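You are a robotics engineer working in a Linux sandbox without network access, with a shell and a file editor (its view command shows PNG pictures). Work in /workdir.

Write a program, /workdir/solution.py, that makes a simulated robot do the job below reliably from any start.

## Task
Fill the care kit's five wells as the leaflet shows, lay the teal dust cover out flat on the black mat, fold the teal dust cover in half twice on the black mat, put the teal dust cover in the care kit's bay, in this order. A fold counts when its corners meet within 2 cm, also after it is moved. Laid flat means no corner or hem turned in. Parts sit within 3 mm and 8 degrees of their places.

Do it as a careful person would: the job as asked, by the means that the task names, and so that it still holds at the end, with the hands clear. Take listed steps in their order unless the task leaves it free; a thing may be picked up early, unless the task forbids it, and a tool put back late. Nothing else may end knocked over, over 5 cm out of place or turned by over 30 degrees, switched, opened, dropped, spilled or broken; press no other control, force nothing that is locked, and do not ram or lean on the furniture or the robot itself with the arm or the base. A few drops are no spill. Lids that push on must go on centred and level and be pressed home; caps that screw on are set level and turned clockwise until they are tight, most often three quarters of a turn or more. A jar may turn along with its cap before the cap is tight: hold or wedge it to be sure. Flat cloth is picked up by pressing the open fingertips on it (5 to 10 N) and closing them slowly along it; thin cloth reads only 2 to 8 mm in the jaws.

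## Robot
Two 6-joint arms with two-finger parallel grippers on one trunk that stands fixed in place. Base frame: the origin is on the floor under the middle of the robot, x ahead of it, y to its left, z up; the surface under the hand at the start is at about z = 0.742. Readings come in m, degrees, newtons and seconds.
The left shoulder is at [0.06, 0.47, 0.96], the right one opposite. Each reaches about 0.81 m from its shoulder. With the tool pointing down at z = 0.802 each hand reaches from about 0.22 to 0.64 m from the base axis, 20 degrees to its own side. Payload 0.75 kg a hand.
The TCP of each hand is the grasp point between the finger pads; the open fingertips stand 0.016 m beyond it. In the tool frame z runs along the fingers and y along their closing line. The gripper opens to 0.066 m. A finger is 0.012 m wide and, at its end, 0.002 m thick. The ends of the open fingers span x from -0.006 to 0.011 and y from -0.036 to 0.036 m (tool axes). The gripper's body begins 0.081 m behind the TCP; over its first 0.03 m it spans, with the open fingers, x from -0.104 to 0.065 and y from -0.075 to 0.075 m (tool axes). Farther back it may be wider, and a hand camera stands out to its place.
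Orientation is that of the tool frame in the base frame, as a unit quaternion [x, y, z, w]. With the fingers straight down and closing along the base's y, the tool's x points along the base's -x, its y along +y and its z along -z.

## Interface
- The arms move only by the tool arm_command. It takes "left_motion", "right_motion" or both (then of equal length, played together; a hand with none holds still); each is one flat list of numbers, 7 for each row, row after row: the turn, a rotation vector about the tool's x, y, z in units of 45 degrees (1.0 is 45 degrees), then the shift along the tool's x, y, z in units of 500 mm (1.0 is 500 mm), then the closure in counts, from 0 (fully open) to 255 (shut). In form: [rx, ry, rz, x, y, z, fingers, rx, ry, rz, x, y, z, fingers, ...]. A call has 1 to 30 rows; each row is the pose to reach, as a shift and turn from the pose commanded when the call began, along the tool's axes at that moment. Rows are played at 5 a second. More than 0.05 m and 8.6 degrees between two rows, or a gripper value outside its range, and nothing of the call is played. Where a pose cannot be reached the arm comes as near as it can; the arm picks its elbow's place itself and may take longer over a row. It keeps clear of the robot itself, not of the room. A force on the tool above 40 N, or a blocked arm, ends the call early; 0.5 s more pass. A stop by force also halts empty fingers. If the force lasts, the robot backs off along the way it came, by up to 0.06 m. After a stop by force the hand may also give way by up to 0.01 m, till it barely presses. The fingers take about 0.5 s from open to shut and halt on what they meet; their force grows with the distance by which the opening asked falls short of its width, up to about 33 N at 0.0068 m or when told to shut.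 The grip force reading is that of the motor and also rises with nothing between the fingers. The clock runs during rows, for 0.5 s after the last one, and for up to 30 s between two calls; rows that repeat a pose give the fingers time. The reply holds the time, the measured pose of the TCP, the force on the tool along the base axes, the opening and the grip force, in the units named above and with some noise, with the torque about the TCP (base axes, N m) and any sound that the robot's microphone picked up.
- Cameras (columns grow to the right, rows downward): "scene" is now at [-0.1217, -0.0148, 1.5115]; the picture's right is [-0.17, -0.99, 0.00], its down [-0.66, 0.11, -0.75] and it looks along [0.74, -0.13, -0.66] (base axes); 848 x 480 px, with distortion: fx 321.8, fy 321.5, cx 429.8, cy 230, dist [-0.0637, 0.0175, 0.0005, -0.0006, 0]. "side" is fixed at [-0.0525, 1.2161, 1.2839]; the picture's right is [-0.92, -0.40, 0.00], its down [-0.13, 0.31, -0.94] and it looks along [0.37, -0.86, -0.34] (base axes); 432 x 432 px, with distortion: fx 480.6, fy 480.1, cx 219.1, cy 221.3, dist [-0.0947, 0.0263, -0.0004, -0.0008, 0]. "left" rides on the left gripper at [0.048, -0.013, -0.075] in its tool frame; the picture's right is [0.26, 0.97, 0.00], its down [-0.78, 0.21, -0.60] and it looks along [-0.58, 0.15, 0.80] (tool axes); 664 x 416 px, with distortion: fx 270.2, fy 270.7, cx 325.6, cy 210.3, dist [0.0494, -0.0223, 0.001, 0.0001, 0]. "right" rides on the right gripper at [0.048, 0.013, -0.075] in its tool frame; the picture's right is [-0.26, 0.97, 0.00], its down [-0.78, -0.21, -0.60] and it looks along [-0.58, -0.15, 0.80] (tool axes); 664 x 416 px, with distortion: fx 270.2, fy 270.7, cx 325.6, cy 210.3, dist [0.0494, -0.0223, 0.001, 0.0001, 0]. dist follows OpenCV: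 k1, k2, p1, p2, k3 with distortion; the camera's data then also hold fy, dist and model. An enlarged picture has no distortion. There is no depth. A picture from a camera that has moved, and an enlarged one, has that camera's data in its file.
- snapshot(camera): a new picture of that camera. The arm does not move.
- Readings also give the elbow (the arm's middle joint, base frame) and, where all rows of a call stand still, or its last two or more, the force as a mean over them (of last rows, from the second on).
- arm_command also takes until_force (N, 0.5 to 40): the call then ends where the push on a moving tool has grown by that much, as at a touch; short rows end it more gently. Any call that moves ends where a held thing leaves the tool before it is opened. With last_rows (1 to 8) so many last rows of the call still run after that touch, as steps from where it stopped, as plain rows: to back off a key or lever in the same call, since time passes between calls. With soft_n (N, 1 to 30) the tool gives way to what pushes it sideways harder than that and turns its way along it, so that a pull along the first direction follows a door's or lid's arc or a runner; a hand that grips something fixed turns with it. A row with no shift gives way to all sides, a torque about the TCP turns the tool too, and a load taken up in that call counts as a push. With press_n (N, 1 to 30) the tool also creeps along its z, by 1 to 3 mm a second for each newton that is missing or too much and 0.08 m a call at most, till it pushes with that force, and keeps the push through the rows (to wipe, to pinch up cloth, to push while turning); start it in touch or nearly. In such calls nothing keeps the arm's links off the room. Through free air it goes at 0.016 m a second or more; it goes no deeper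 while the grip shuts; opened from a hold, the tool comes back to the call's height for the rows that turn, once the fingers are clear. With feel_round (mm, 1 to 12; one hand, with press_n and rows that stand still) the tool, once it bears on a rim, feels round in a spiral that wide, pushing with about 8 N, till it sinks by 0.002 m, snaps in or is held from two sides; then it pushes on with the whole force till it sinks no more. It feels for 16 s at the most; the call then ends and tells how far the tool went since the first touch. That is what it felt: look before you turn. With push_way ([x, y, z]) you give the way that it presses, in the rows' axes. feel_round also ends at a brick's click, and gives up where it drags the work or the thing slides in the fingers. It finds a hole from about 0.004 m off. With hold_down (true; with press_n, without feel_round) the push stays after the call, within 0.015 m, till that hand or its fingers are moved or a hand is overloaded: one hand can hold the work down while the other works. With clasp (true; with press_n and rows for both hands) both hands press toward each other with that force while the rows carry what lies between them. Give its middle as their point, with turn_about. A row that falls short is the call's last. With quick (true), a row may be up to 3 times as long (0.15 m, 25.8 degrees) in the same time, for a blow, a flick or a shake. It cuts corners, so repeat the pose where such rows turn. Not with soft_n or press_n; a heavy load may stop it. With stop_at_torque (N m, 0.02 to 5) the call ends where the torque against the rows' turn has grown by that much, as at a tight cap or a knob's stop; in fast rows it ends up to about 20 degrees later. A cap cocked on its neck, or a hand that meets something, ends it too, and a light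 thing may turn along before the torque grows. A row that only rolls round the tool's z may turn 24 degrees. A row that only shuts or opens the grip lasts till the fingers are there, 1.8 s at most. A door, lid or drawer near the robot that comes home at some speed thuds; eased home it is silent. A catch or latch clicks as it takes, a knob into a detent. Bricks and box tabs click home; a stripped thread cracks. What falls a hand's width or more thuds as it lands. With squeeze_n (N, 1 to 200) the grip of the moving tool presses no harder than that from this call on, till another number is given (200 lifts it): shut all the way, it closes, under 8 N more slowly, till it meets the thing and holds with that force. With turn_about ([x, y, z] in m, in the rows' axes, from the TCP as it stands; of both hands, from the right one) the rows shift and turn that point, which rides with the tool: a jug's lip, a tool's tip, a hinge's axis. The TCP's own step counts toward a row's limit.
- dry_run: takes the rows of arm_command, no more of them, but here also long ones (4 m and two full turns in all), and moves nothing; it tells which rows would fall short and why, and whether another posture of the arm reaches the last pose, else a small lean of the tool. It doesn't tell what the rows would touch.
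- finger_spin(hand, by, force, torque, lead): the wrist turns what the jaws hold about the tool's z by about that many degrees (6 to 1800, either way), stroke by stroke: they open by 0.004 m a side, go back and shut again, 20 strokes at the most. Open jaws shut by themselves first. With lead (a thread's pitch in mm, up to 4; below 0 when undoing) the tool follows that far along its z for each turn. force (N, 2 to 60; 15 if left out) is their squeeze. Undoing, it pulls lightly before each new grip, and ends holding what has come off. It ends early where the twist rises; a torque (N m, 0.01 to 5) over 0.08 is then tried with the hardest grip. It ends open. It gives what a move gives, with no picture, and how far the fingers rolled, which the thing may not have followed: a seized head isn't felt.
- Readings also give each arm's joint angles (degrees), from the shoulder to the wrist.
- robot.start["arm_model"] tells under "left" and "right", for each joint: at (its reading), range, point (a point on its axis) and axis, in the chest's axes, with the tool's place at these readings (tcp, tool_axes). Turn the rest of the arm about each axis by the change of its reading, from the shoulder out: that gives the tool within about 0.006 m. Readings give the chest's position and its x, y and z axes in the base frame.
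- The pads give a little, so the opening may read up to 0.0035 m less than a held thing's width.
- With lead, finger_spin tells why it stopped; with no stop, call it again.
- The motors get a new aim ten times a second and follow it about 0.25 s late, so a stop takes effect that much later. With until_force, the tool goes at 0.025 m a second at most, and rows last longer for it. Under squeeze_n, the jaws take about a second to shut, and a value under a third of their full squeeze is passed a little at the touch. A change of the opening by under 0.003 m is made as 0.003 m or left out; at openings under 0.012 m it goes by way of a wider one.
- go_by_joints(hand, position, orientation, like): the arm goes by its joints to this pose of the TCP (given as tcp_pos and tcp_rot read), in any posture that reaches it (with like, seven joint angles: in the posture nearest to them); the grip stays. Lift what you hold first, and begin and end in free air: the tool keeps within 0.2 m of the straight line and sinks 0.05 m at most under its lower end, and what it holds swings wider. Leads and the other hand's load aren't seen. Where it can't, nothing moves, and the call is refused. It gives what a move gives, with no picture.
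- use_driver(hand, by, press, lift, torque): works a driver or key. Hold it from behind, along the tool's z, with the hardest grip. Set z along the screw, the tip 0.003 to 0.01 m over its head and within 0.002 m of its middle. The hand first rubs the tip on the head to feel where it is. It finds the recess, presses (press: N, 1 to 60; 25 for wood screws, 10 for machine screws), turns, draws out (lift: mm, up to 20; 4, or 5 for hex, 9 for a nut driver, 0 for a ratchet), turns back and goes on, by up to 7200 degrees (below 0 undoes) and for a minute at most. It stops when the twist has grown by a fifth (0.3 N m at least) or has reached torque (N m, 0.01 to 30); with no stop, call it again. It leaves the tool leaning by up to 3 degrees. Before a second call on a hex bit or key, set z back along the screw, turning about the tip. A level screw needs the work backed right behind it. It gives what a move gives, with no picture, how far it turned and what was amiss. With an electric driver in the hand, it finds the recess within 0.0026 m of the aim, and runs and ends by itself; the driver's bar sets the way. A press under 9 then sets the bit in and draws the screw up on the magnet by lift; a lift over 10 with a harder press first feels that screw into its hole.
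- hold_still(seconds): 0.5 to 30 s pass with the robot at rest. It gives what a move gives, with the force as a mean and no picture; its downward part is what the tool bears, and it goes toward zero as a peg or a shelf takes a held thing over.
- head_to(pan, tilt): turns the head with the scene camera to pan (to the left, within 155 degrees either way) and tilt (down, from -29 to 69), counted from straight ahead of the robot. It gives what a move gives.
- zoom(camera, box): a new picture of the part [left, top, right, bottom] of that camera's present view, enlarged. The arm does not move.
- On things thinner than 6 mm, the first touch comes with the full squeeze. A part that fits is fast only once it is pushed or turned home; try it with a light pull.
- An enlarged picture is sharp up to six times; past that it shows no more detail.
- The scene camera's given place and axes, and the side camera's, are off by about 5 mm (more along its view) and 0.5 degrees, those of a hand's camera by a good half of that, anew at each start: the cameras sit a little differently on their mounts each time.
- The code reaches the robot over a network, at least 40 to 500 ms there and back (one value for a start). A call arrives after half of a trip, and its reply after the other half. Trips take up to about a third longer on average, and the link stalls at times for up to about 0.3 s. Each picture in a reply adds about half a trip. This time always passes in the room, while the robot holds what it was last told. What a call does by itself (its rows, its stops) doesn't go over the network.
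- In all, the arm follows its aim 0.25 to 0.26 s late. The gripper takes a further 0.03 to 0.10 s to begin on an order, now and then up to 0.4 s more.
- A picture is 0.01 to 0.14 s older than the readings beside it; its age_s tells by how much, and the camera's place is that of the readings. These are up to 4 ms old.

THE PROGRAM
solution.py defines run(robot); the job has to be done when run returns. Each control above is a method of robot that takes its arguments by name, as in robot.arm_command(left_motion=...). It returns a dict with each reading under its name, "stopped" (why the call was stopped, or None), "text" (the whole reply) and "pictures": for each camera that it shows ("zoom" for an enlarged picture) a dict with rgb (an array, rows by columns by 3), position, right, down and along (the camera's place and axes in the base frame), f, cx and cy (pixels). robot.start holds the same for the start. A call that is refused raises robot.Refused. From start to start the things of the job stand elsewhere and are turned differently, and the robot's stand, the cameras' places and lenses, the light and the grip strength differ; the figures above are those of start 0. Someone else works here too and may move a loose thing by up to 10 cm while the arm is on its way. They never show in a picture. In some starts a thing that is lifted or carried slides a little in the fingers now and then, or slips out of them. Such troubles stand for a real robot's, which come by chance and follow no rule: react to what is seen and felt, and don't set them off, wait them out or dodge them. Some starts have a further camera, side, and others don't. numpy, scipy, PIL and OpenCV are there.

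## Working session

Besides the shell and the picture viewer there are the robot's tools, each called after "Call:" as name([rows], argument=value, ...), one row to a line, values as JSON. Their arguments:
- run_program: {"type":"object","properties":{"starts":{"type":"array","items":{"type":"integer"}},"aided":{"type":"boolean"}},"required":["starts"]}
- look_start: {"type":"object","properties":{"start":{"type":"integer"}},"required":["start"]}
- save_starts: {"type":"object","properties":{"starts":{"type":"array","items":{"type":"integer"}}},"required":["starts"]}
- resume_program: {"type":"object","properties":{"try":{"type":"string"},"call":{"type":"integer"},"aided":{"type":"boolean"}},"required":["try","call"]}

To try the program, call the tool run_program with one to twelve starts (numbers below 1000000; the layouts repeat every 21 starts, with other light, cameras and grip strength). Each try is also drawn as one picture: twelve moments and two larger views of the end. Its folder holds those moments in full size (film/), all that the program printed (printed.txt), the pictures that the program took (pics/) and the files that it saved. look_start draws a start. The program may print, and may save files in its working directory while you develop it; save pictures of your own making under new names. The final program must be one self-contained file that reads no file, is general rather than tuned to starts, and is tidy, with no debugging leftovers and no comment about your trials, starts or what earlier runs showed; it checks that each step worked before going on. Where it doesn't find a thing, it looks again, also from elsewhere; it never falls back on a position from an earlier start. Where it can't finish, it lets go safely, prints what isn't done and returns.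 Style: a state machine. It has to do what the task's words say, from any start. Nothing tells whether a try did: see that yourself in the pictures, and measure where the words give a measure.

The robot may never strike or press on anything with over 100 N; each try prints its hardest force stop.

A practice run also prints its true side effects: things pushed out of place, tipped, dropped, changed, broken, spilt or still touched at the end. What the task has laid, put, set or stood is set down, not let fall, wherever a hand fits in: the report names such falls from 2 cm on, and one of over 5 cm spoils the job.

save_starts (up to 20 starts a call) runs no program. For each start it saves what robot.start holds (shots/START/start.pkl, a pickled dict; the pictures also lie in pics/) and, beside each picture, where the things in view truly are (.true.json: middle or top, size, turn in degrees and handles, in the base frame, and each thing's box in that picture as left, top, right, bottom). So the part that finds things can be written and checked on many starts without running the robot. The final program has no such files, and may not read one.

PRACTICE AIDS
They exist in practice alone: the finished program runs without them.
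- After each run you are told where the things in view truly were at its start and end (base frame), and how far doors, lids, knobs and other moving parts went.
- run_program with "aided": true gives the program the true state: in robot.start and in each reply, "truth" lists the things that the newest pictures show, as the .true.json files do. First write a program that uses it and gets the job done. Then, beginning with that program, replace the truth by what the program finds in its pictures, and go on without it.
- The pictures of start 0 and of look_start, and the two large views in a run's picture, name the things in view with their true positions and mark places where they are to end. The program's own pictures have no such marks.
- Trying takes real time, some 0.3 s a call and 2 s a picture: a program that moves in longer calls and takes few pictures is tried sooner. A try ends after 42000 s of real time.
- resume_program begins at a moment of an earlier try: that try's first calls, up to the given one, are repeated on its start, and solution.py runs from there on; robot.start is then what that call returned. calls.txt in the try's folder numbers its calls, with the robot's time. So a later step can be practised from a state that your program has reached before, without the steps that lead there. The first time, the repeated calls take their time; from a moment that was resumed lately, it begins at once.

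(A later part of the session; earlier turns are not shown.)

```bash
cd /workdir; ls dev; wc -l dev/p*.py; cat dev/exp25.py
```

```text
004_start0.pkl
004_start3.pkl
a1.py
a2.py
a3.py
a4.py
a5.py
a6.py
a7.py
b1.py
b10.py
b11.py
b12.py
b13.py
b14.py
b2.py
b3.py
b4.py
b5.py
b6.py
b7.py
b8.py
b9.py
cache
devkit.py
drawc.py
dry.py
edge0.py
exp1.py
exp10.py
exp11.py
exp12.py
exp13.py
exp14.py
exp15.py
exp16.py
exp17.py
exp18.py
exp19.py
exp2.py
exp20.py
exp21.py
exp22.py
exp23.py
exp24.py
exp25.py
exp3.py
exp4.py
exp5.py
exp6.py
exp7.py
exp8.py
exp9.py
expa.py
kin0.py
lib0.py
mk.sh
mock.py
mock10.py
mock13.py
mock15.py
mock23.py
mock8.py
mock9.py
off.py
old
p1_base.py
p2_arm.py
p3_survey.py
p4_plan.py
p5_items.py
p6_cloth.py
p7_moves.py
p7_pinch.py
p8_job.py
p8b.txt
run10.py
run8.py
run9.py
t.py
view.py
vis0.py
   167 dev/p1_base.py
   324 dev/p2_arm.py
   181 dev/p3_survey.py
   138 dev/p4_plan.py
   238 dev/p5_items.py
   150 dev/p6_cloth.py
   119 dev/p7_moves.py
   183 dev/p7_pinch.py
   653 dev/p8_job.py
  2153 total
def peek(job,tag):
    C=own(job.rig.robot); m=C.mean(0); keep(job,job.rig.enlarge(np.vstack([C,m+[.05,.07,.02],m-[.05,.07,0]])),tag); gaps(job,tag)
def wide(job,tag):
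    c=job.mat.centre; keep(job,job.rig.enlarge(np.vstack([at([c+[-.2,-.15],c+[-.2,.24],c+[.1,.24],c+[.1,-.15]],MAT_Z),at(c+[.03,.2],.95)])),tag); gaps(job,tag)
def turn2(self,OVER=.02):
    rig, cloth = self.rig, self.see_folded(STRIP, "strip")
    name = "left" if self.mat.centre[1] > 0 else "right"
    arm, side, opening = rig[name], SIDE[name], 0.05
    middle, along, sides = cloth.rectangle()
    along = along * np.sign(along[1]) * side
    out = normal_of(along) * side
    ends = [cloth.edge(middle + sign * along * (sides[1] / 2 - 0.01) + out * (sides[0] / 2 - 0.03), sign * along)
            - sign * 0.03 * along for sign in (1, -1)]
    start, goal = (cloth.edge(end + 0.02 * out, out) + 0.003 * out for end in ends)
    along, pivot, radius = unit(start - goal), (start + goal) / 2, length(start - goal) / 2
    out = normal_of(along) * side
    options = pinch_options(arm, start - out * (opening / 2 - 0.011), heading(out), opening, (2, 0), -1, self.blocks)
    pinches = self.take_best({name: (plan for plan in options if wrap(plan.azimuth) * side > 0)})
    if pinches is None: return False
    print('radius',radius)
    def P(ahead,back,rise,swing): return leaned(arm,at(pivot+ahead*along-back*out,MAT_Z+rise),attitude(pinches[name].azimuth-side*swing),.585)
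    R=radius
    carry(rig,{name:[P(.15,.06,.095,30),P(.085,.09,.145,60),P(0,.11,.17,90),P(-.1,.135,.18,130),P(-R-OVER/2,.15,.175,165),P(-R-OVER,.15,.165,175)]},.1)
    rig.wait(.5); wide(self,'above'); keep(self,rig.look(name),'aboveh')
    carry(rig,{name:[P(-R-OVER,.135,.135,175),P(-R-OVER*.7,.09,.11,175)]},.07); wide(self,'foot')
    carry(rig,{name:[P(-R-OVER*.3,.05,.07,175),P(-R,.034,.035,175),P(-R,.03,.014,175)]},.07); gaps(self,'down')
    let_go(rig,{name:out},.045); self.spine=along; self.park(); wide(self,'rough'); peek(self,'roughc'); return True
def run(robot):
    global JOB
    spy,job,rig=quick_setup(robot); JOB=job; rig.look('scene'); PICS.clear()
    try:
        if turn2(job): ckpt(job,state='square_up'); print('CKPT',spy.n)
    except Exception:
        import traceback; print(traceback.format_exc())
```

```bash
cd /workdir/dev; cat p8_job.py
```

```text
# ---------------------------------------------------------------- the job

class Job:
    def __init__(self, robot):
        self.rig = Rig(robot)
        self.mat = None
        self.blocks = []
        self.holder = None
        self.lays = 0
        self.cloth = None
        self.missed = []
        self.kit, self.leaflet, self.heap_block = None, [], []
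        self.places, self.packed, self.tries = {}, set(), collections.Counter()
        self.number = self.move = self.load = self.direction = self.spine = None

    def rest_pose(self, name):
        arm = self.rig[name]
        bearing = SIDE[name] * 30
        return at(arm.shoulder[:2] + 0.28 * way(bearing), 1.06), attitude(bearing)

    def survey(self):
        rig = self.rig
        for name in HANDS:
            rig.jump(name, rig[name].posture(*self.rest_pose(name)))
        for pan, tilt in ((0, 48), (-15, 44), (15, 44), (0, 56)):
            rig.turn_head(pan, tilt)
            mat = find_mat(rig.look("scene"))
            if mat is None:
                continue
            camera = rig.enlarge(at(mat.outline(0.04), MAT_Z))
            fitted = fit_head(camera, mat)
            if fitted is not None:
                true, self.mat = fitted
                rig.head_turn, rig.head_shift = camera.axes.T @ true.axes, (true.pos - camera.pos) @ camera.axes
                rig.head = rig.head.placed(true.axes, true.pos)
                return "calibrate"
        raise Trouble("the black mat is not in sight")

    def calibrate(self):
        rig = self.rig
        for name in HANDS:
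            arm, cameras = rig[name], []
            for attempt in range(3):
                for q, _ in lookouts(arm, self.mat, 10 if attempt == 0 else 6, attempt):
                    rig.jump(name, q)
                    cameras.append(rig.look(name))
                misfit = fit_arm(arm, self.mat, cameras)
                if misfit < 0.5:
                    break
            else:
                raise Trouble(f"the {name} arm could not be calibrated")
            print(f"{name} arm calibrated to {misfit:.2f} px")
            rig.jump(name, arm.posture(*self.rest_pose(name)))
        return "next_item"

    def resting(self, names):
        """The rest poses of those of these hands that are elsewhere."""
        return {name: self.rest_pose(name) for name in names if length(self.rig[name].pose[0] - self.rest_pose(name)[0]) > 0.04}

    def park(self, names=HANDS):
        if self.resting(names):
            travel(self.rig, self.resting(names), self.blocks)

    # ------------------------------------------------------------ filling the wells

    def on_table(self, point):
        x, y = self.mat.local(point)
        return -0.24 < x < 0.42 and abs(y) < 0.7 and all(block.aside(np.asarray(point)) > 0 for block in self.leaflet)

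    def base_at(self, point):
        """The height of what would bear a thing here; None off the table."""
        if not self.on_table(point):
            return None
        if self.kit.block.aside(point) < 0:
            return FLOOR_Z if (point[:2] - self.kit.centre) @ self.kit.axes[0] > 0.035 else WELL_Z + 0.002
        return MAT_Z if (abs(self.mat.local(point)) < MAT_HALF).all() else TABLE_Z

    def around(self, number):
        """All that stands on the table, but for this item and the case."""
        return self.leaflet + self.heap_block + [block_of(ITEMS[k], place) for k, place in self.places.items() if k != number]

    def screens(self, kit):
        return [hull_points(ITEMS[k], kit.seat(k), WELL_Z - FLOOR_Z + 0.004) for k in self.packed]

    def see_half(self, side):
        corners = self.mat.place([[x, side * y] for x in (-0.24, 0.27) for y in (-0.1, 0.66)])
        return self.rig.enlarge(np.vstack([at(corners, TABLE_Z), at(corners, TABLE_Z + 0.08)]))

    def see_kit(self):
        """Finds the case; returns the picture that shows it."""
        for side in (-1, 1, -1):
            camera = self.see_half(side)
            for guess in filter(None, (find_kit(camera, self.on_table), self.kit)):
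                kit, shares = fit_kit(camera, guess, self.screens(guess))
                if shares.sum() > 1.2:
                    self.kit = kit
                    hook("kit", self, camera, shares)
                    return camera
        raise Trouble("the care kit is not in sight")

    def seated(self, camera, number):
        item, seat = ITEMS[number], self.kit.seat(number)
        sighting = sight_near(camera, item, seat, 0.0)
        if sighting is None:
            return False
        place, share = fit_place(item, [sighting], seat, np.diag([0.0007, 0.0007, 0.01]))
        hook("seated", self, number, place.foot - seat.foot, share)
        return share > 0.3 and length(place.foot - seat.foot) < 0.007

    def see_table(self):
        """Finds the leaflet, the case, the containers and the heap of the dust cover."""
        self.leaflet = self.leaflet or find_leaflet(self.rig.head, self.mat)
        cameras = [self.see_kit()]
        self.packed = {k for k in range(len(ITEMS)) if self.seated(cameras[0], k)}
        self.places = {k: self.kit.seat(k) for k in self.packed}
        if len(self.packed) < len(ITEMS):
            cameras.append(self.see_half(1))
            hook("left", self, cameras[1])
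            self.see_items(cameras)
            heaps = [find_cloth(camera) for camera in cameras]
            self.heap_block = [Heap(heap) for heap in heaps if heap is not None]
        else:
            self.heap_block = []
        self.blocks = self.around(None) + [self.kit.block]

    def see_items(self, cameras):
        for k in set(range(len(ITEMS))) - set(self.places):
            fits = [fit for fit in (find_item(camera, ITEMS[k], self.base_at) for camera in cameras) if fit]
            if fits:
                self.places[k] = max(fits, key=lambda fit: fit[0])[1]
                hook("found", self, k, fits)

    def next_item(self):
        self.park()
        self.see_table()
        waiting = [k for k in range(len(ITEMS)) if k not in self.packed and self.tries[k] < 7]
        if not waiting:
            self.heap_block = []
            self.blocks = self.around(None) + [self.kit.block]
            return "inspect"
        self.number = waiting[0]
        self.tries[self.number] += 1
        return "plan_item" if self.number in self.places else "search"

    def search(self):
        """Looks for a container with the hand cameras, from above."""
        rig, (x, y) = self.rig, self.mat.centre
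        for name, spot in (("left", (x - 0.1, y + 0.45)), ("left", (x + 0.05, y + 0.3)), ("left", (x, max(y, 0.0))),
                           ("right", (x, min(y, 0.0))), ("right", (x - 0.05, y - 0.4))):
            goal = leaned(rig[name], at(spot, 0.98), attitude(rig[name].bearing(spot), -10))
            travel(rig, {name: goal, **self.resting([OTHER[name]])}, self.blocks, FULL_OPENING)
            self.see_items([rig.look(name)])
            if self.number in self.places:
                return "plan_item"
        self.tries[self.number] += 3
        raise Trouble(f"the {ITEMS[self.number].name} is not in sight")

    def free_spots(self, item, blocks, cost):
        """Level places with room round them, the cheapest first."""
        spots = Grid(self.mat.centre - [0.17, 0.25], self.mat.centre + [0.14, 0.58], 0.02).xy.reshape(-1, 2)
        room = np.min([block.aside(spots) for block in blocks], 0) - item.radius
        edge = abs((abs(self.mat.local(spots)) - MAT_HALF).max(1)) - item.radius
        costs = np.where((room > 0.025) & (edge > 0.006), cost(spots) + 40 * np.maximum(0.07 - room, 0), np.inf)
        return [at(spots[k], self.base_at(spots[k])) for k in np.argsort(costs)[:24] if costs[k] < np.inf]

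    def moves(self):
        """Ways to get the container into its well or nearer to that, the most direct first."""
        item, place, seat = ITEMS[self.number], self.places[self.number], self.kit.seat(self.number)
        arms, others = list(self.rig.arms.values()), self.around(self.number)
        blocks = others + [self.kit.block] * bool(self.kit.block.aside(middle_of(item, place)) > 0)

        def stretch(spots):
            return sum(40 * np.maximum(length(spots - arm.shoulder[:2]) - 0.55, 0) for arm in arms) + 8 * abs(spots[:, 0] - 0.38)

        if stands(place):
            yield plan_move(arms, item, place, seat, others, True)
        for spot in self.free_spots(item, others + [self.kit.block], stretch):
            move = length(spot - place.foot) > 0.03 and plan_move(arms, item, place, Place(spot, UP), blocks)
            if move and plan_move(arms, item, move.goal, seat, others, True):
                yield move
        near = self.free_spots(item, others + [self.kit.block],
                               lambda spots: 10 * length(spots - [0.38, np.clip(place.foot[1], -0.35, 0.45)]))[::3]
        for spot in near:
            yield plan_move(arms, item, place, Place(spot, UP), blocks)
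        for spot, arm in itertools.product(near, arms):
            yield plan_move([arm], item, place, lying(item, spot, arm.bearing(spot) + 180, spot[2]), blocks)

    def plan_item(self):
        self.move = next(filter(None, self.moves()), None)
        if self.move is None:
            self.tries[self.number] += 3
            raise Trouble(f"no hand can take the {ITEMS[self.number].name} where it is")
        hook("plan", self)
        return "grasp"

    def grasp(self):
        """Looks at the container again from just above, and takes it."""
        rig, move, item, place = self.rig, self.move, ITEMS[self.number], self.places[self.number]
        name, arm, opening = move.name, rig[move.name], clear_opening(item)
        upright_on_base = place.axis[2] > 0.999 and self.kit.block.aside(place.foot) > 0
        sightings = [] if upright_on_base else [sight_near(rig.enlarge(hull_points(item, place), 12), item, place, 0.01)]
        above = block_of(item, place).top + (0.015 if upright_on_base else 0.06)
        hover = lifted(arm, grip_pose(place, move.take, move.height, move.depth), above)
        self.blocks = self.around(None) + [self.kit.block]
        travel(rig, {name: hover, **self.resting([OTHER[name]])}, self.blocks, opening, 0.87)
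        camera = rig.look(name)
        sightings.append(sight_near(camera, item, place, 0.01 if upright_on_base else 0.05))
        if None in sightings:
            raise Trouble(f"the {item.name} is no longer where it was")
        if upright_on_base:
            seen, share = fit_place(item, sightings, place, 0.01 * np.eye(3)[:2])
        else:
            seen, share = fit_place(item, sightings, place, 0.02 * np.eye(3), 15 * np.eye(3))
        hook("grasp", self, camera, place, seen, share)
        if share < 0.3:
            raise Trouble(f"the {item.name} does not stand as it did")
        self.places[self.number] = seen
        if length(middle_of(item, seen) - middle_of(item, place)) > 0.01 or seen.axis @ place.axis < 0.985:
            self.tries[self.number] += 1
            return "plan_item" if self.tries[self.number] < 7 else "next_item"
        pose = grip_pose(seen, swing_onto(place.axis, seen.axis) @ move.take, move.height, move.depth)
        if not rig.move({name: [pose]}, 0.08):
            raise Trouble(f"the hand was stopped at the {item.name}")
        rig.settle({name: pose}, 0.0012, 2)
        for _ in range(2):
            if rig.jaws([name], 0.0, squeeze_n=SQUEEZE):
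                break
        if not grips(arm, item):
            self.release(opening)
            raise Slip(f"the fingers missed the {item.name}")
        camera = rig.look(name)
        sighting = sight_near(camera, item, seen, 0.005)
        if upright_on_base and sighting is not None:
            seen = fit_place(item, [sighting], seen, 0.0004 * np.eye(3)[:2])[0]
        self.load = Load(arm, item, seen, camera)
        hook("held", self, camera)
        return "deliver"

    def bring(self, place, axes):
        """Carries the load to this place in the air."""
        load, name = self.load, self.move.name
        goal = load.pose_for(place, axes)
        goal = leaned(load.arm, goal[0] + goal[1] @ TIP, goal[1], 0.587)
        lowest = load.arm.tip[2] + 0.025
        postures = route(self.rig, {name: goal}, self.around(self.number) + [self.kit.block],
                         lowest + np.arange(0, 0.17, 0.02), load.points)
        carry_along(self.rig, postures)
        if not load.held():
            raise Slip(f"the {load.item.name} has slipped")
        self.rig.arrive(postures)

    def deliver(self):
        """Carries the container to just above its goal, and looks how it sits in the hand."""
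        move, load = self.move, self.load
        goal = self.kit.seat(self.number, WELL_Z + 0.032) if move.packs else Place(move.goal.foot + 0.02 * UP, move.goal.axis)
        self.bring(goal, move.put)
        camera = self.rig.look(move.name)
        hook("over", self, camera)
        load.review(camera)
        if not move.packs:
            return "set_down"
        grown = load.item._replace(radius=load.item.radius + 0.0015)
        kit, shares = fit_kit(camera, self.kit, self.screens(self.kit) + [hull_points(grown, load.place, -0.002)])
        hook("wells", self, kit, shares)
        if shares[self.number] > 0.4 or shares.sum() > 0.8:
            self.kit = kit
            return "insert"
        self.tries[self.number] += 1
        self.bring(Place(self.places[self.number].foot + 0.02 * UP, UP), move.take)
        self.move = move._replace(goal=self.places[self.number], put=move.take, packs=False)
        return "set_down"

    def lower(self, place, rows):
        """Takes the load on to a place just below; returns by how much it stays above it."""
        rig, name = self.rig, self.move.name
        rig.send({name: rig.creep(name, self.load.pose_for(place, self.move.put), rows)})
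        hook("lowered", self, place)
        if not self.load.held():
            raise Slip(f"the {self.load.item.name} has slipped")
        return self.load.place.foot[2] - place.foot[2]

    def release(self, opening):
        name, self.load = self.move.name, None
        self.rig.move({name: [self.rig[name].pose]}, opening=opening, squeeze_n=200)

    def set_down(self):
        goal = self.move.goal
        self.lower(Place(goal.foot + 0.006 * UP, goal.axis), 2)
        for depth in (0.002, 0.005):
            if self.lower(Place(goal.foot - depth * UP, goal.axis), 2) > 0.0015:
                break
        seen = self.load.place
        self.places[self.number] = Place(at(seen.foot, goal.foot[2]), goal.axis)
        self.release(clear_opening(ITEMS[self.number]))
        return "plan_item" if stands(goal) and self.tries[self.number] == 1 else "next_item"

    def feel_for_well(self):
        """Lets the foot of the load circle on the rim till it sinks; True if it has."""
        rig, load, name = self.rig, self.load, self.move.name
        rig.move({name: [load.arm.pose]})
        rig.send({name: [np.r_[load.arm.aim, load.arm.grip]] * 3}, press_n=9, feel_round=4, push_way=(-load.axis).tolist())
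< truncated lines 303-392 >
...s):
            self.missed = []
            return True
        print("a pinch missed the dust cover")
        self.missed += [plan.point for plan in pinches.values()]
        self.put_down(pinches)
        return False

    def put_down(self, names):
        rig = self.rig
        held = [name for name in names if holds(rig[name])]
        if held:
            rig.move({name: [leaned(rig[name], at(rig[name].tip, MAT_Z + 0.012), rig[name].pose[1], 0.585)] for name in held}, 0.1)
        let_go(rig, dict.fromkeys(names, np.zeros(2)))

    def pick_up(self):
        """Takes the tip that looks most like a corner."""
        cloth, options = self.cloth, []
        for tip, name in itertools.product(cloth.tips, HANDS):
            plan = plan_tip_pinch(self.rig[name], cloth, tip, self.blocks)
            if plan:
                missed = sum(length(point - plan.point) < 0.03 for point in self.missed)
                options.append((max(tip.angle, 100) / 20 + 10 * tip.clutter + 0.3 * plan.cost + missed, name, plan))
        if not options:
            raise Trouble("no hand can pinch the dust cover where it lies")
        _, name, plan = min(options, key=lambda option: option[0])
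        if not self.take({name: plan}):
            return "inspect"
        self.holder = name
        return "trail"

    def trail(self):
        """Lets the cloth hang from one hand and trails it over the mat: what hung lowest is a corner."""
        rig, name = self.rig, self.holder
        arm, side, middle = rig[name], SIDE[name], self.mat.centre
        spot, direction = np.array([middle[0] - 0.1, np.clip(-0.16 * side, middle[1] - 0.17, middle[1] + 0.17)]), way(72 * side)
        azimuth, tip = azimuth_of(arm.pose[1]), arm.tip
        carry(rig, {name: [upright(arm, tip + 0.12 * UP, azimuth), upright(arm, at((tip[:2] + spot) / 2, 1.1), azimuth),
                           upright(arm, at(spot, 1.27), arm.bearing(spot))]}, 0.18)
        rig.wait(1.0)
        carry(rig, {name: [upright(arm, at(spot + direction * out, z), arm.bearing(spot))
                           for out, z in ((0.1, 1.2), (0.22, 1.09), (0.33, 0.99), (0.44, 0.95))]})
        self.direction = direction
        return "take_tail"

    def tail_of(self, cloth):
        tip = min(cloth.tips, key=lambda tip: tip.point @ self.direction)
        outermost = cloth.points[np.argmin(cloth.points @ self.direction)]
        return tip if (tip.point - outermost) @ self.direction < 0.015 else cloth.tip_at(outermost)

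    def take_tail(self):
        rig, name, other = self.rig, self.holder, OTHER[self.holder]
        cloth = self.see_cloth("tail")
        tail = self.tail_of(cloth)
        reach = length(at(tail.point, MAT_Z) - rig[name].tip)
        print("tail", tail, "reach", reach)
        if reach > 0.455:
            for _ in range(3):
                plan = plan_tip_pinch(rig[other], cloth, tail, self.blocks)
                if plan is None:
                    break
                if pinch(rig, {other: plan}, self.blocks):
                    return "lay_diagonal"
                let_go(rig, {other: -self.direction})
                self.park([other])
                cloth = self.see_cloth("tail")
                tail = self.tail_of(cloth)
        self.heap(tail.point + self.direction * min(0.28, 0.7 * reach))
        for _ in range(3):
            self.park()
            cloth = self.see_cloth("tail2")
            tail = self.tail_of(cloth)
            plans = [(plan_tip_pinch(rig[hand], cloth, tail, self.blocks), hand) for hand in HANDS]
            plans = sorted((option for option in plans if option[0]), key=lambda option: option[0].cost)
            if not plans:
                break
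            if self.take({plans[0][1]: plans[0][0]}):
                self.holder = plans[0][1]
                return "trail"
        return "inspect"

    def heap(self, place):
        """Sets what the holding hand has down on the mat."""
        name, self.holder = self.holder, None
        arm = self.rig[name]
        place = self.mat.place(np.clip(self.mat.local(place), 0.07 - MAT_HALF, MAT_HALF - 0.07))
        carry(self.rig, {name: [upright(arm, at(place, MAT_Z + 0.04), azimuth_of(arm.pose[1]))]}, 0.16)
        let_go(self.rig, {name: np.zeros(2)}, 0.04)

    def carry_pair(self, steps, azimuths, speed=0.13):
        """Both hands, level with each other, through steps of (x, y, z, distance between them)."""
        carry(self.rig, {name: [upright(self.rig[name], [x, y + SIDE[name] * apart / 2, z], azimuths[name])
                                for x, y, z, apart in steps] for name in HANDS}, speed)

    def lay_diagonal(self):
        """Held by two opposite corners, the cloth lands as two triangles, with a long hem on top."""
        rig, (x, y) = self.rig, self.mat.centre + [0, 0.02]
        azimuths = {name: -45 * SIDE[name] for name in HANDS}
        middle = (rig["left"].tip + rig["right"].tip) / 2
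        self.carry_pair([(x - 0.06, (middle[1] + y) / 2, 1.0, 0.38), (x - 0.12, y, 1.05, 0.44), (x - 0.2, y, 1.03, 0.475)], azimuths)
        rig.wait(0.7)
        self.carry_pair([(x - 0.19, y, 0.99, 0.475), (x + 0.04, y, 0.78, 0.475), (x + 0.09, y, 0.76, 0.475),
                         (x + 0.1, y, 0.752, 0.475)], azimuths, 0.11)
        let_go(rig, {name: way(45 * SIDE[name]) for name in HANDS})
        return "inspect"

    def lay_flat(self):
        """Held by the ends of a long hem, the cloth hangs open and is drawn out over the mat."""
        rig, (x, y) = self.rig, self.mat.centre - [0, 0.015 * np.sign(self.mat.centre[1]) - 0.005]
        between = rig["left"].tip - rig["right"].tip
        azimuths = {name: azimuth_of(rig[name].pose[1]) + 90 - heading(between) for name in HANDS}
        middle, apart = rig["right"].tip + between / 2, CLOTH[1] - 0.024
        self.carry_pair([(middle[0] / 2 + 0.19, (middle[1] + y) / 2, 0.98, min(length(between), apart)),
                         (x - 0.13, y, 1.09, apart), (x - 0.21, y, 1.07, apart)], azimuths)
        rig.wait(0.7)
        hook("hung", self)
        self.carry_pair([(x - 0.19, y, 1.03, apart), (x + 0.03, y, 0.815, apart), (x + 0.085, y, 0.772, apart),
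                         (x + 0.11, y, 0.756, apart + 0.004), (x + 0.118, y, 0.75, apart + 0.006)], azimuths, 0.1)
        let_go(rig, {name: way(30 * SIDE[name]) for name in HANDS})
        return "inspect"

    # ------------------------------------------------------------ folding and stowing

    def see_folded(self, size, tag):
        """The cloth's outline, which has to be about a rectangle of this size."""
        self.park()
        cloth = self.see_cloth(tag)
        sides = cloth.rectangle()[2]
        if abs(sides - size).max() > 0.07 or not 0.75 < cloth.area / size.prod() < 1.45:
            raise Trouble("the dust cover has come out of its fold")
        return cloth

    def take_best(self, options):
        """Pinches in the best of these ways that keeps the hands apart; returns the pinches, or None after a miss."""
        choices = sorted(itertools.product(*options.values()), key=lambda plans: sum(plan.cost for plan in plans))
        for plans in choices:
            if len(plans) == 1 or between_hands(plans[0].pose(), plans[1].pose(), plans[0].opening) > 0.02:
                pinches = dict(zip(options, plans))
                return pinches if self.take(pinches) else None
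        raise Trouble("the hands cannot pinch the dust cover where it lies")

    def drape(self, pinches, goal, direction, turn, drop, low):
        """Lifts the pinched crease till the cloth hangs by drop from it, and draws it out along the direction to the goal."""
        rig, run = self.rig, drop + 0.085
        start = np.mean([plan.shut() for plan in pinches.values()], 0)
        start -= 0.03 * way(heading(direction) - turn) * abs(pinches["left"].still)
        carry(rig, held_path(rig, pinches, [(start, 0.1, 0), (goal - run * direction, drop + 0.04, turn)]), 0.1)
        rig.wait(0.6)
        hook("hanging", self)
        steps = ((run, drop + 0.016), (run - 0.02, drop - 0.005), (run - 0.07, drop - 0.014), (0.078, 0.64 * drop),
                 (0.026, low + 0.028), (0.007, low + 0.006), (0.0, low))
        carry(rig, held_path(rig, pinches, [(goal - back * direction, rise, turn) for back, rise in steps]), 0.08)
        hook("stage", self, "laid")
        let_go(rig, dict.fromkeys(HANDS, direction), 0.05)

    def fold_once(self):
        """Both hands pinch up the line midway between the long hems, so that the halves hang level from it."""
        cloth, (x, y) = self.cloth, self.mat.centre
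        box, corners, options = cloth.box(), cloth.corners(), {}
        across, along = unit(box[1] - box[0]), unit(box[0] - box[3])
        for name, ends in zip(HANDS, (corners[:2], corners[:1:-1])):
            out = SIDE[name] * along
            hems = [cloth.edge(end - 0.06 * out, sign * across) for end, sign in zip(ends, (-1, 1))]
            middle = cloth.edge(np.mean(hems, 0) + 0.06 * out + F1_BIAS * across, out)
            options[name] = pinch_options(self.rig[name], middle - 0.014 * out, heading(across), F1_OPEN, (1, 1), 0, self.blocks)
        pinches = self.take_best(options)
        if pinches is None:
            return "inspect"
        hook("ridge", self, pinches)
        goal = np.array([x - 0.135, np.clip(0.11 * np.sign(y), y - 0.015, y + 0.015)])
        self.drape(pinches, goal, way(180), -heading(across), 0.123, 0.007)
        return "fold_twice"

    def fold_twice(self):
        """One hand takes the strip's crease near one end and turns that half over onto the other."""
        rig, cloth = self.rig, self.see_folded(STRIP, "strip")
        name = "left" if self.mat.centre[1] > 0 else "right"
        arm, side, opening = rig[name], SIDE[name], 0.05
        middle, along, sides = cloth.rectangle()
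        along = along * np.sign(along[1]) * side
        out = normal_of(along) * side
        ends = [cloth.edge(middle + sign * along * (sides[1] / 2 - 0.01) + out * (sides[0] / 2 - 0.03), sign * along)
                - sign * 0.03 * along for sign in (1, -1)]
        start, goal = (cloth.edge(end + 0.02 * out, out) + 0.003 * out for end in ends)
        along, pivot, radius = unit(start - goal), (start + goal) / 2, length(start - goal) / 2
        out = normal_of(along) * side
        options = pinch_options(arm, start - out * (opening / 2 - 0.011), heading(out), opening, (2, 0), -1, self.blocks)
        pinches = self.take_best({name: (plan for plan in options if wrap(plan.azimuth) * side > 0)})
        if pinches is None:
            return "fold_twice"
        path = []
        for swing, slack, slope, short in ((30, 0.012, 70, 0), (60, 0.012, 60, 0), (90, 0.012, 52, 0), (120, 0.012, 45, 0),
                                           (150, 0.012, 45, 0), (170, 0.009, 50, 0), (179, 0.006, 80, 0.005)):
            ahead, aloft = (radius - slack) * way(swing)
            back, rise = aloft * way(slope)
            back += (opening - 0.011) * way(swing)[0] ** 2 - short
            tip = at(pivot + ahead * along - back * out, MAT_Z + 0.012 + rise)
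            path.append(leaned(arm, tip, attitude(pinches[name].azimuth - side * min(swing, 175)), 0.585))
        carry(rig, {name: path}, 0.085)
        hook("stage", self, "turned")
        let_go(rig, {name: out}, 0.045)
        self.spine = along
        return "square_up"

    def square_up(self):
        """Both hands take the packet by its two creased edges, so that all four layers hang straight, and lay it again."""
        cloth, (x, y), opening = self.see_folded(PACKET, "rough"), self.mat.centre, 0.05
        along = self.spine * np.sign(self.spine[1])
        out = normal_of(along)
        reach = cloth.points @ out
        span = cloth.points[reach > reach.max() - 0.035] @ along
        spots = [cloth.edge((reach.max() - 0.02) * out + place * along, out) for place in (span.max() - 0.03, span.min() + 0.03)]
        out = normal_of(unit(spots[0] - spots[1]))
        pinches = self.take_best({name: pinch_options(self.rig[name], spot - out * (opening / 2 - 0.012), heading(out), opening,
                                                      (4, 0), -1, self.blocks) for name, spot in zip(HANDS, spots)})
        if pinches is None:
            return "square_up"
        hook("stage", self, "scooped")
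        if self.spine[1] > 0:
            direction, middle = way(210), np.array([x - 0.05, max(0.02, y - 0.1)])
        else:
            direction, middle = way(180), np.array([x - 0.04, min(0.0, y + 0.12)])
        self.drape(pinches, middle + 0.075 * direction, direction, wrap(heading(direction) - heading(out)), 0.115, 0.01)
        self.spine = -normal_of(direction) * np.sign(self.spine[1])
        return "stow"

    def stow(self):
        """The right hand takes the packet by its spine, lets it hang, and draws it out in the bay."""
        rig, cloth, opening, drop = self.rig, self.see_folded(PACKET, "packet"), 0.06, 0.205
        middle, out, sides = cloth.rectangle()
        out = out * np.sign(out @ self.spine)
        near = middle + out * (sides[1] / 2 - 0.04)
        near = np.mean([cloth.edge(near + way_out * sides[0] / 2, way_out) for way_out in (normal_of(out), -normal_of(out))], 0)
        spot = cloth.edge(near + 0.03 * out, out)
        options = pinch_options(rig["right"], spot - out * (opening / 2 - 0.008), heading(out), opening, (4, 0), -1, self.blocks)
        pinches = self.take_best({"right": (plan for plan in options if abs(wrap(plan.azimuth - 20)) < 90)})
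        if pinches is None:
            return "stow"
        start, turn, bay = pinches["right"].shut(), -heading(out), self.kit.bay
        carry(rig, held_path(rig, pinches, [(start - 0.04 * out, 0.09, 0), (start - 0.07 * out, drop + 0.05, 0),
                                            (start - 0.05 * out, drop + 0.1, 0), (bay + [-0.08, 0.12], drop + 0.1, turn),
                                            (bay - [0.11, 0], drop + 0.08, turn), (bay - [0.125, 0], drop + 0.03, turn)]), 0.12)
        rig.wait(1.0)
        hook("stage", self, "over bay")
        steps = ((-0.125, drop + 0.012), (-0.095, drop - 0.012), (-0.02, drop - 0.05), (0.045, 0.085), (0.075, 0.035), (0.08, 0.008))
        carry(rig, held_path(rig, pinches, [(bay + [ahead, 0], rise, turn) for ahead, rise in steps]), 0.07)
        hook("stage", self, "laid")
        let_go(rig, {"right": way(0)}, 0.04)
        self.park()
        hook("bay", self)
        return None

    def recover(self):
        """After a slip: sets down what a hand still holds, and looks afresh."""
        held = [name for name in HANDS if holds(self.rig[name])]
        if len(held) == 1:
            self.holder = held[0]
            let_go(self.rig, {OTHER[held[0]]: np.zeros(2)})
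            self.park([OTHER[held[0]]])
            return "trail"
        self.put_down(HANDS)
        return "inspect"
```

```bash
cd /workdir; ls -d runs/* | tail -3; tail -30 solution.py | head -12
```

```text
runs/039_start7
runs/039_start8
runs/040_start0
def turn2(self,OVER=.02):
    rig, cloth = self.rig, self.see_folded(STRIP, "strip")
    name = "left" if self.mat.centre[1] > 0 else "right"
    arm, side, opening = rig[name], SIDE[name], 0.05
    middle, along, sides = cloth.rectangle()
    along = along * np.sign(along[1]) * side
    out = normal_of(along) * side
    ends = [cloth.edge(middle + sign * along * (sides[1] / 2 - 0.01) + out * (sides[0] / 2 - 0.03), sign * along)
            - sign * 0.03 * along for sign in (1, -1)]
    start, goal = (cloth.edge(end + 0.02 * out, out) + 0.003 * out for end in ends)
    along, pivot, radius = unit(start - goal), (start + goal) / 2, length(start - goal) / 2
    out = normal_of(along) * side
```

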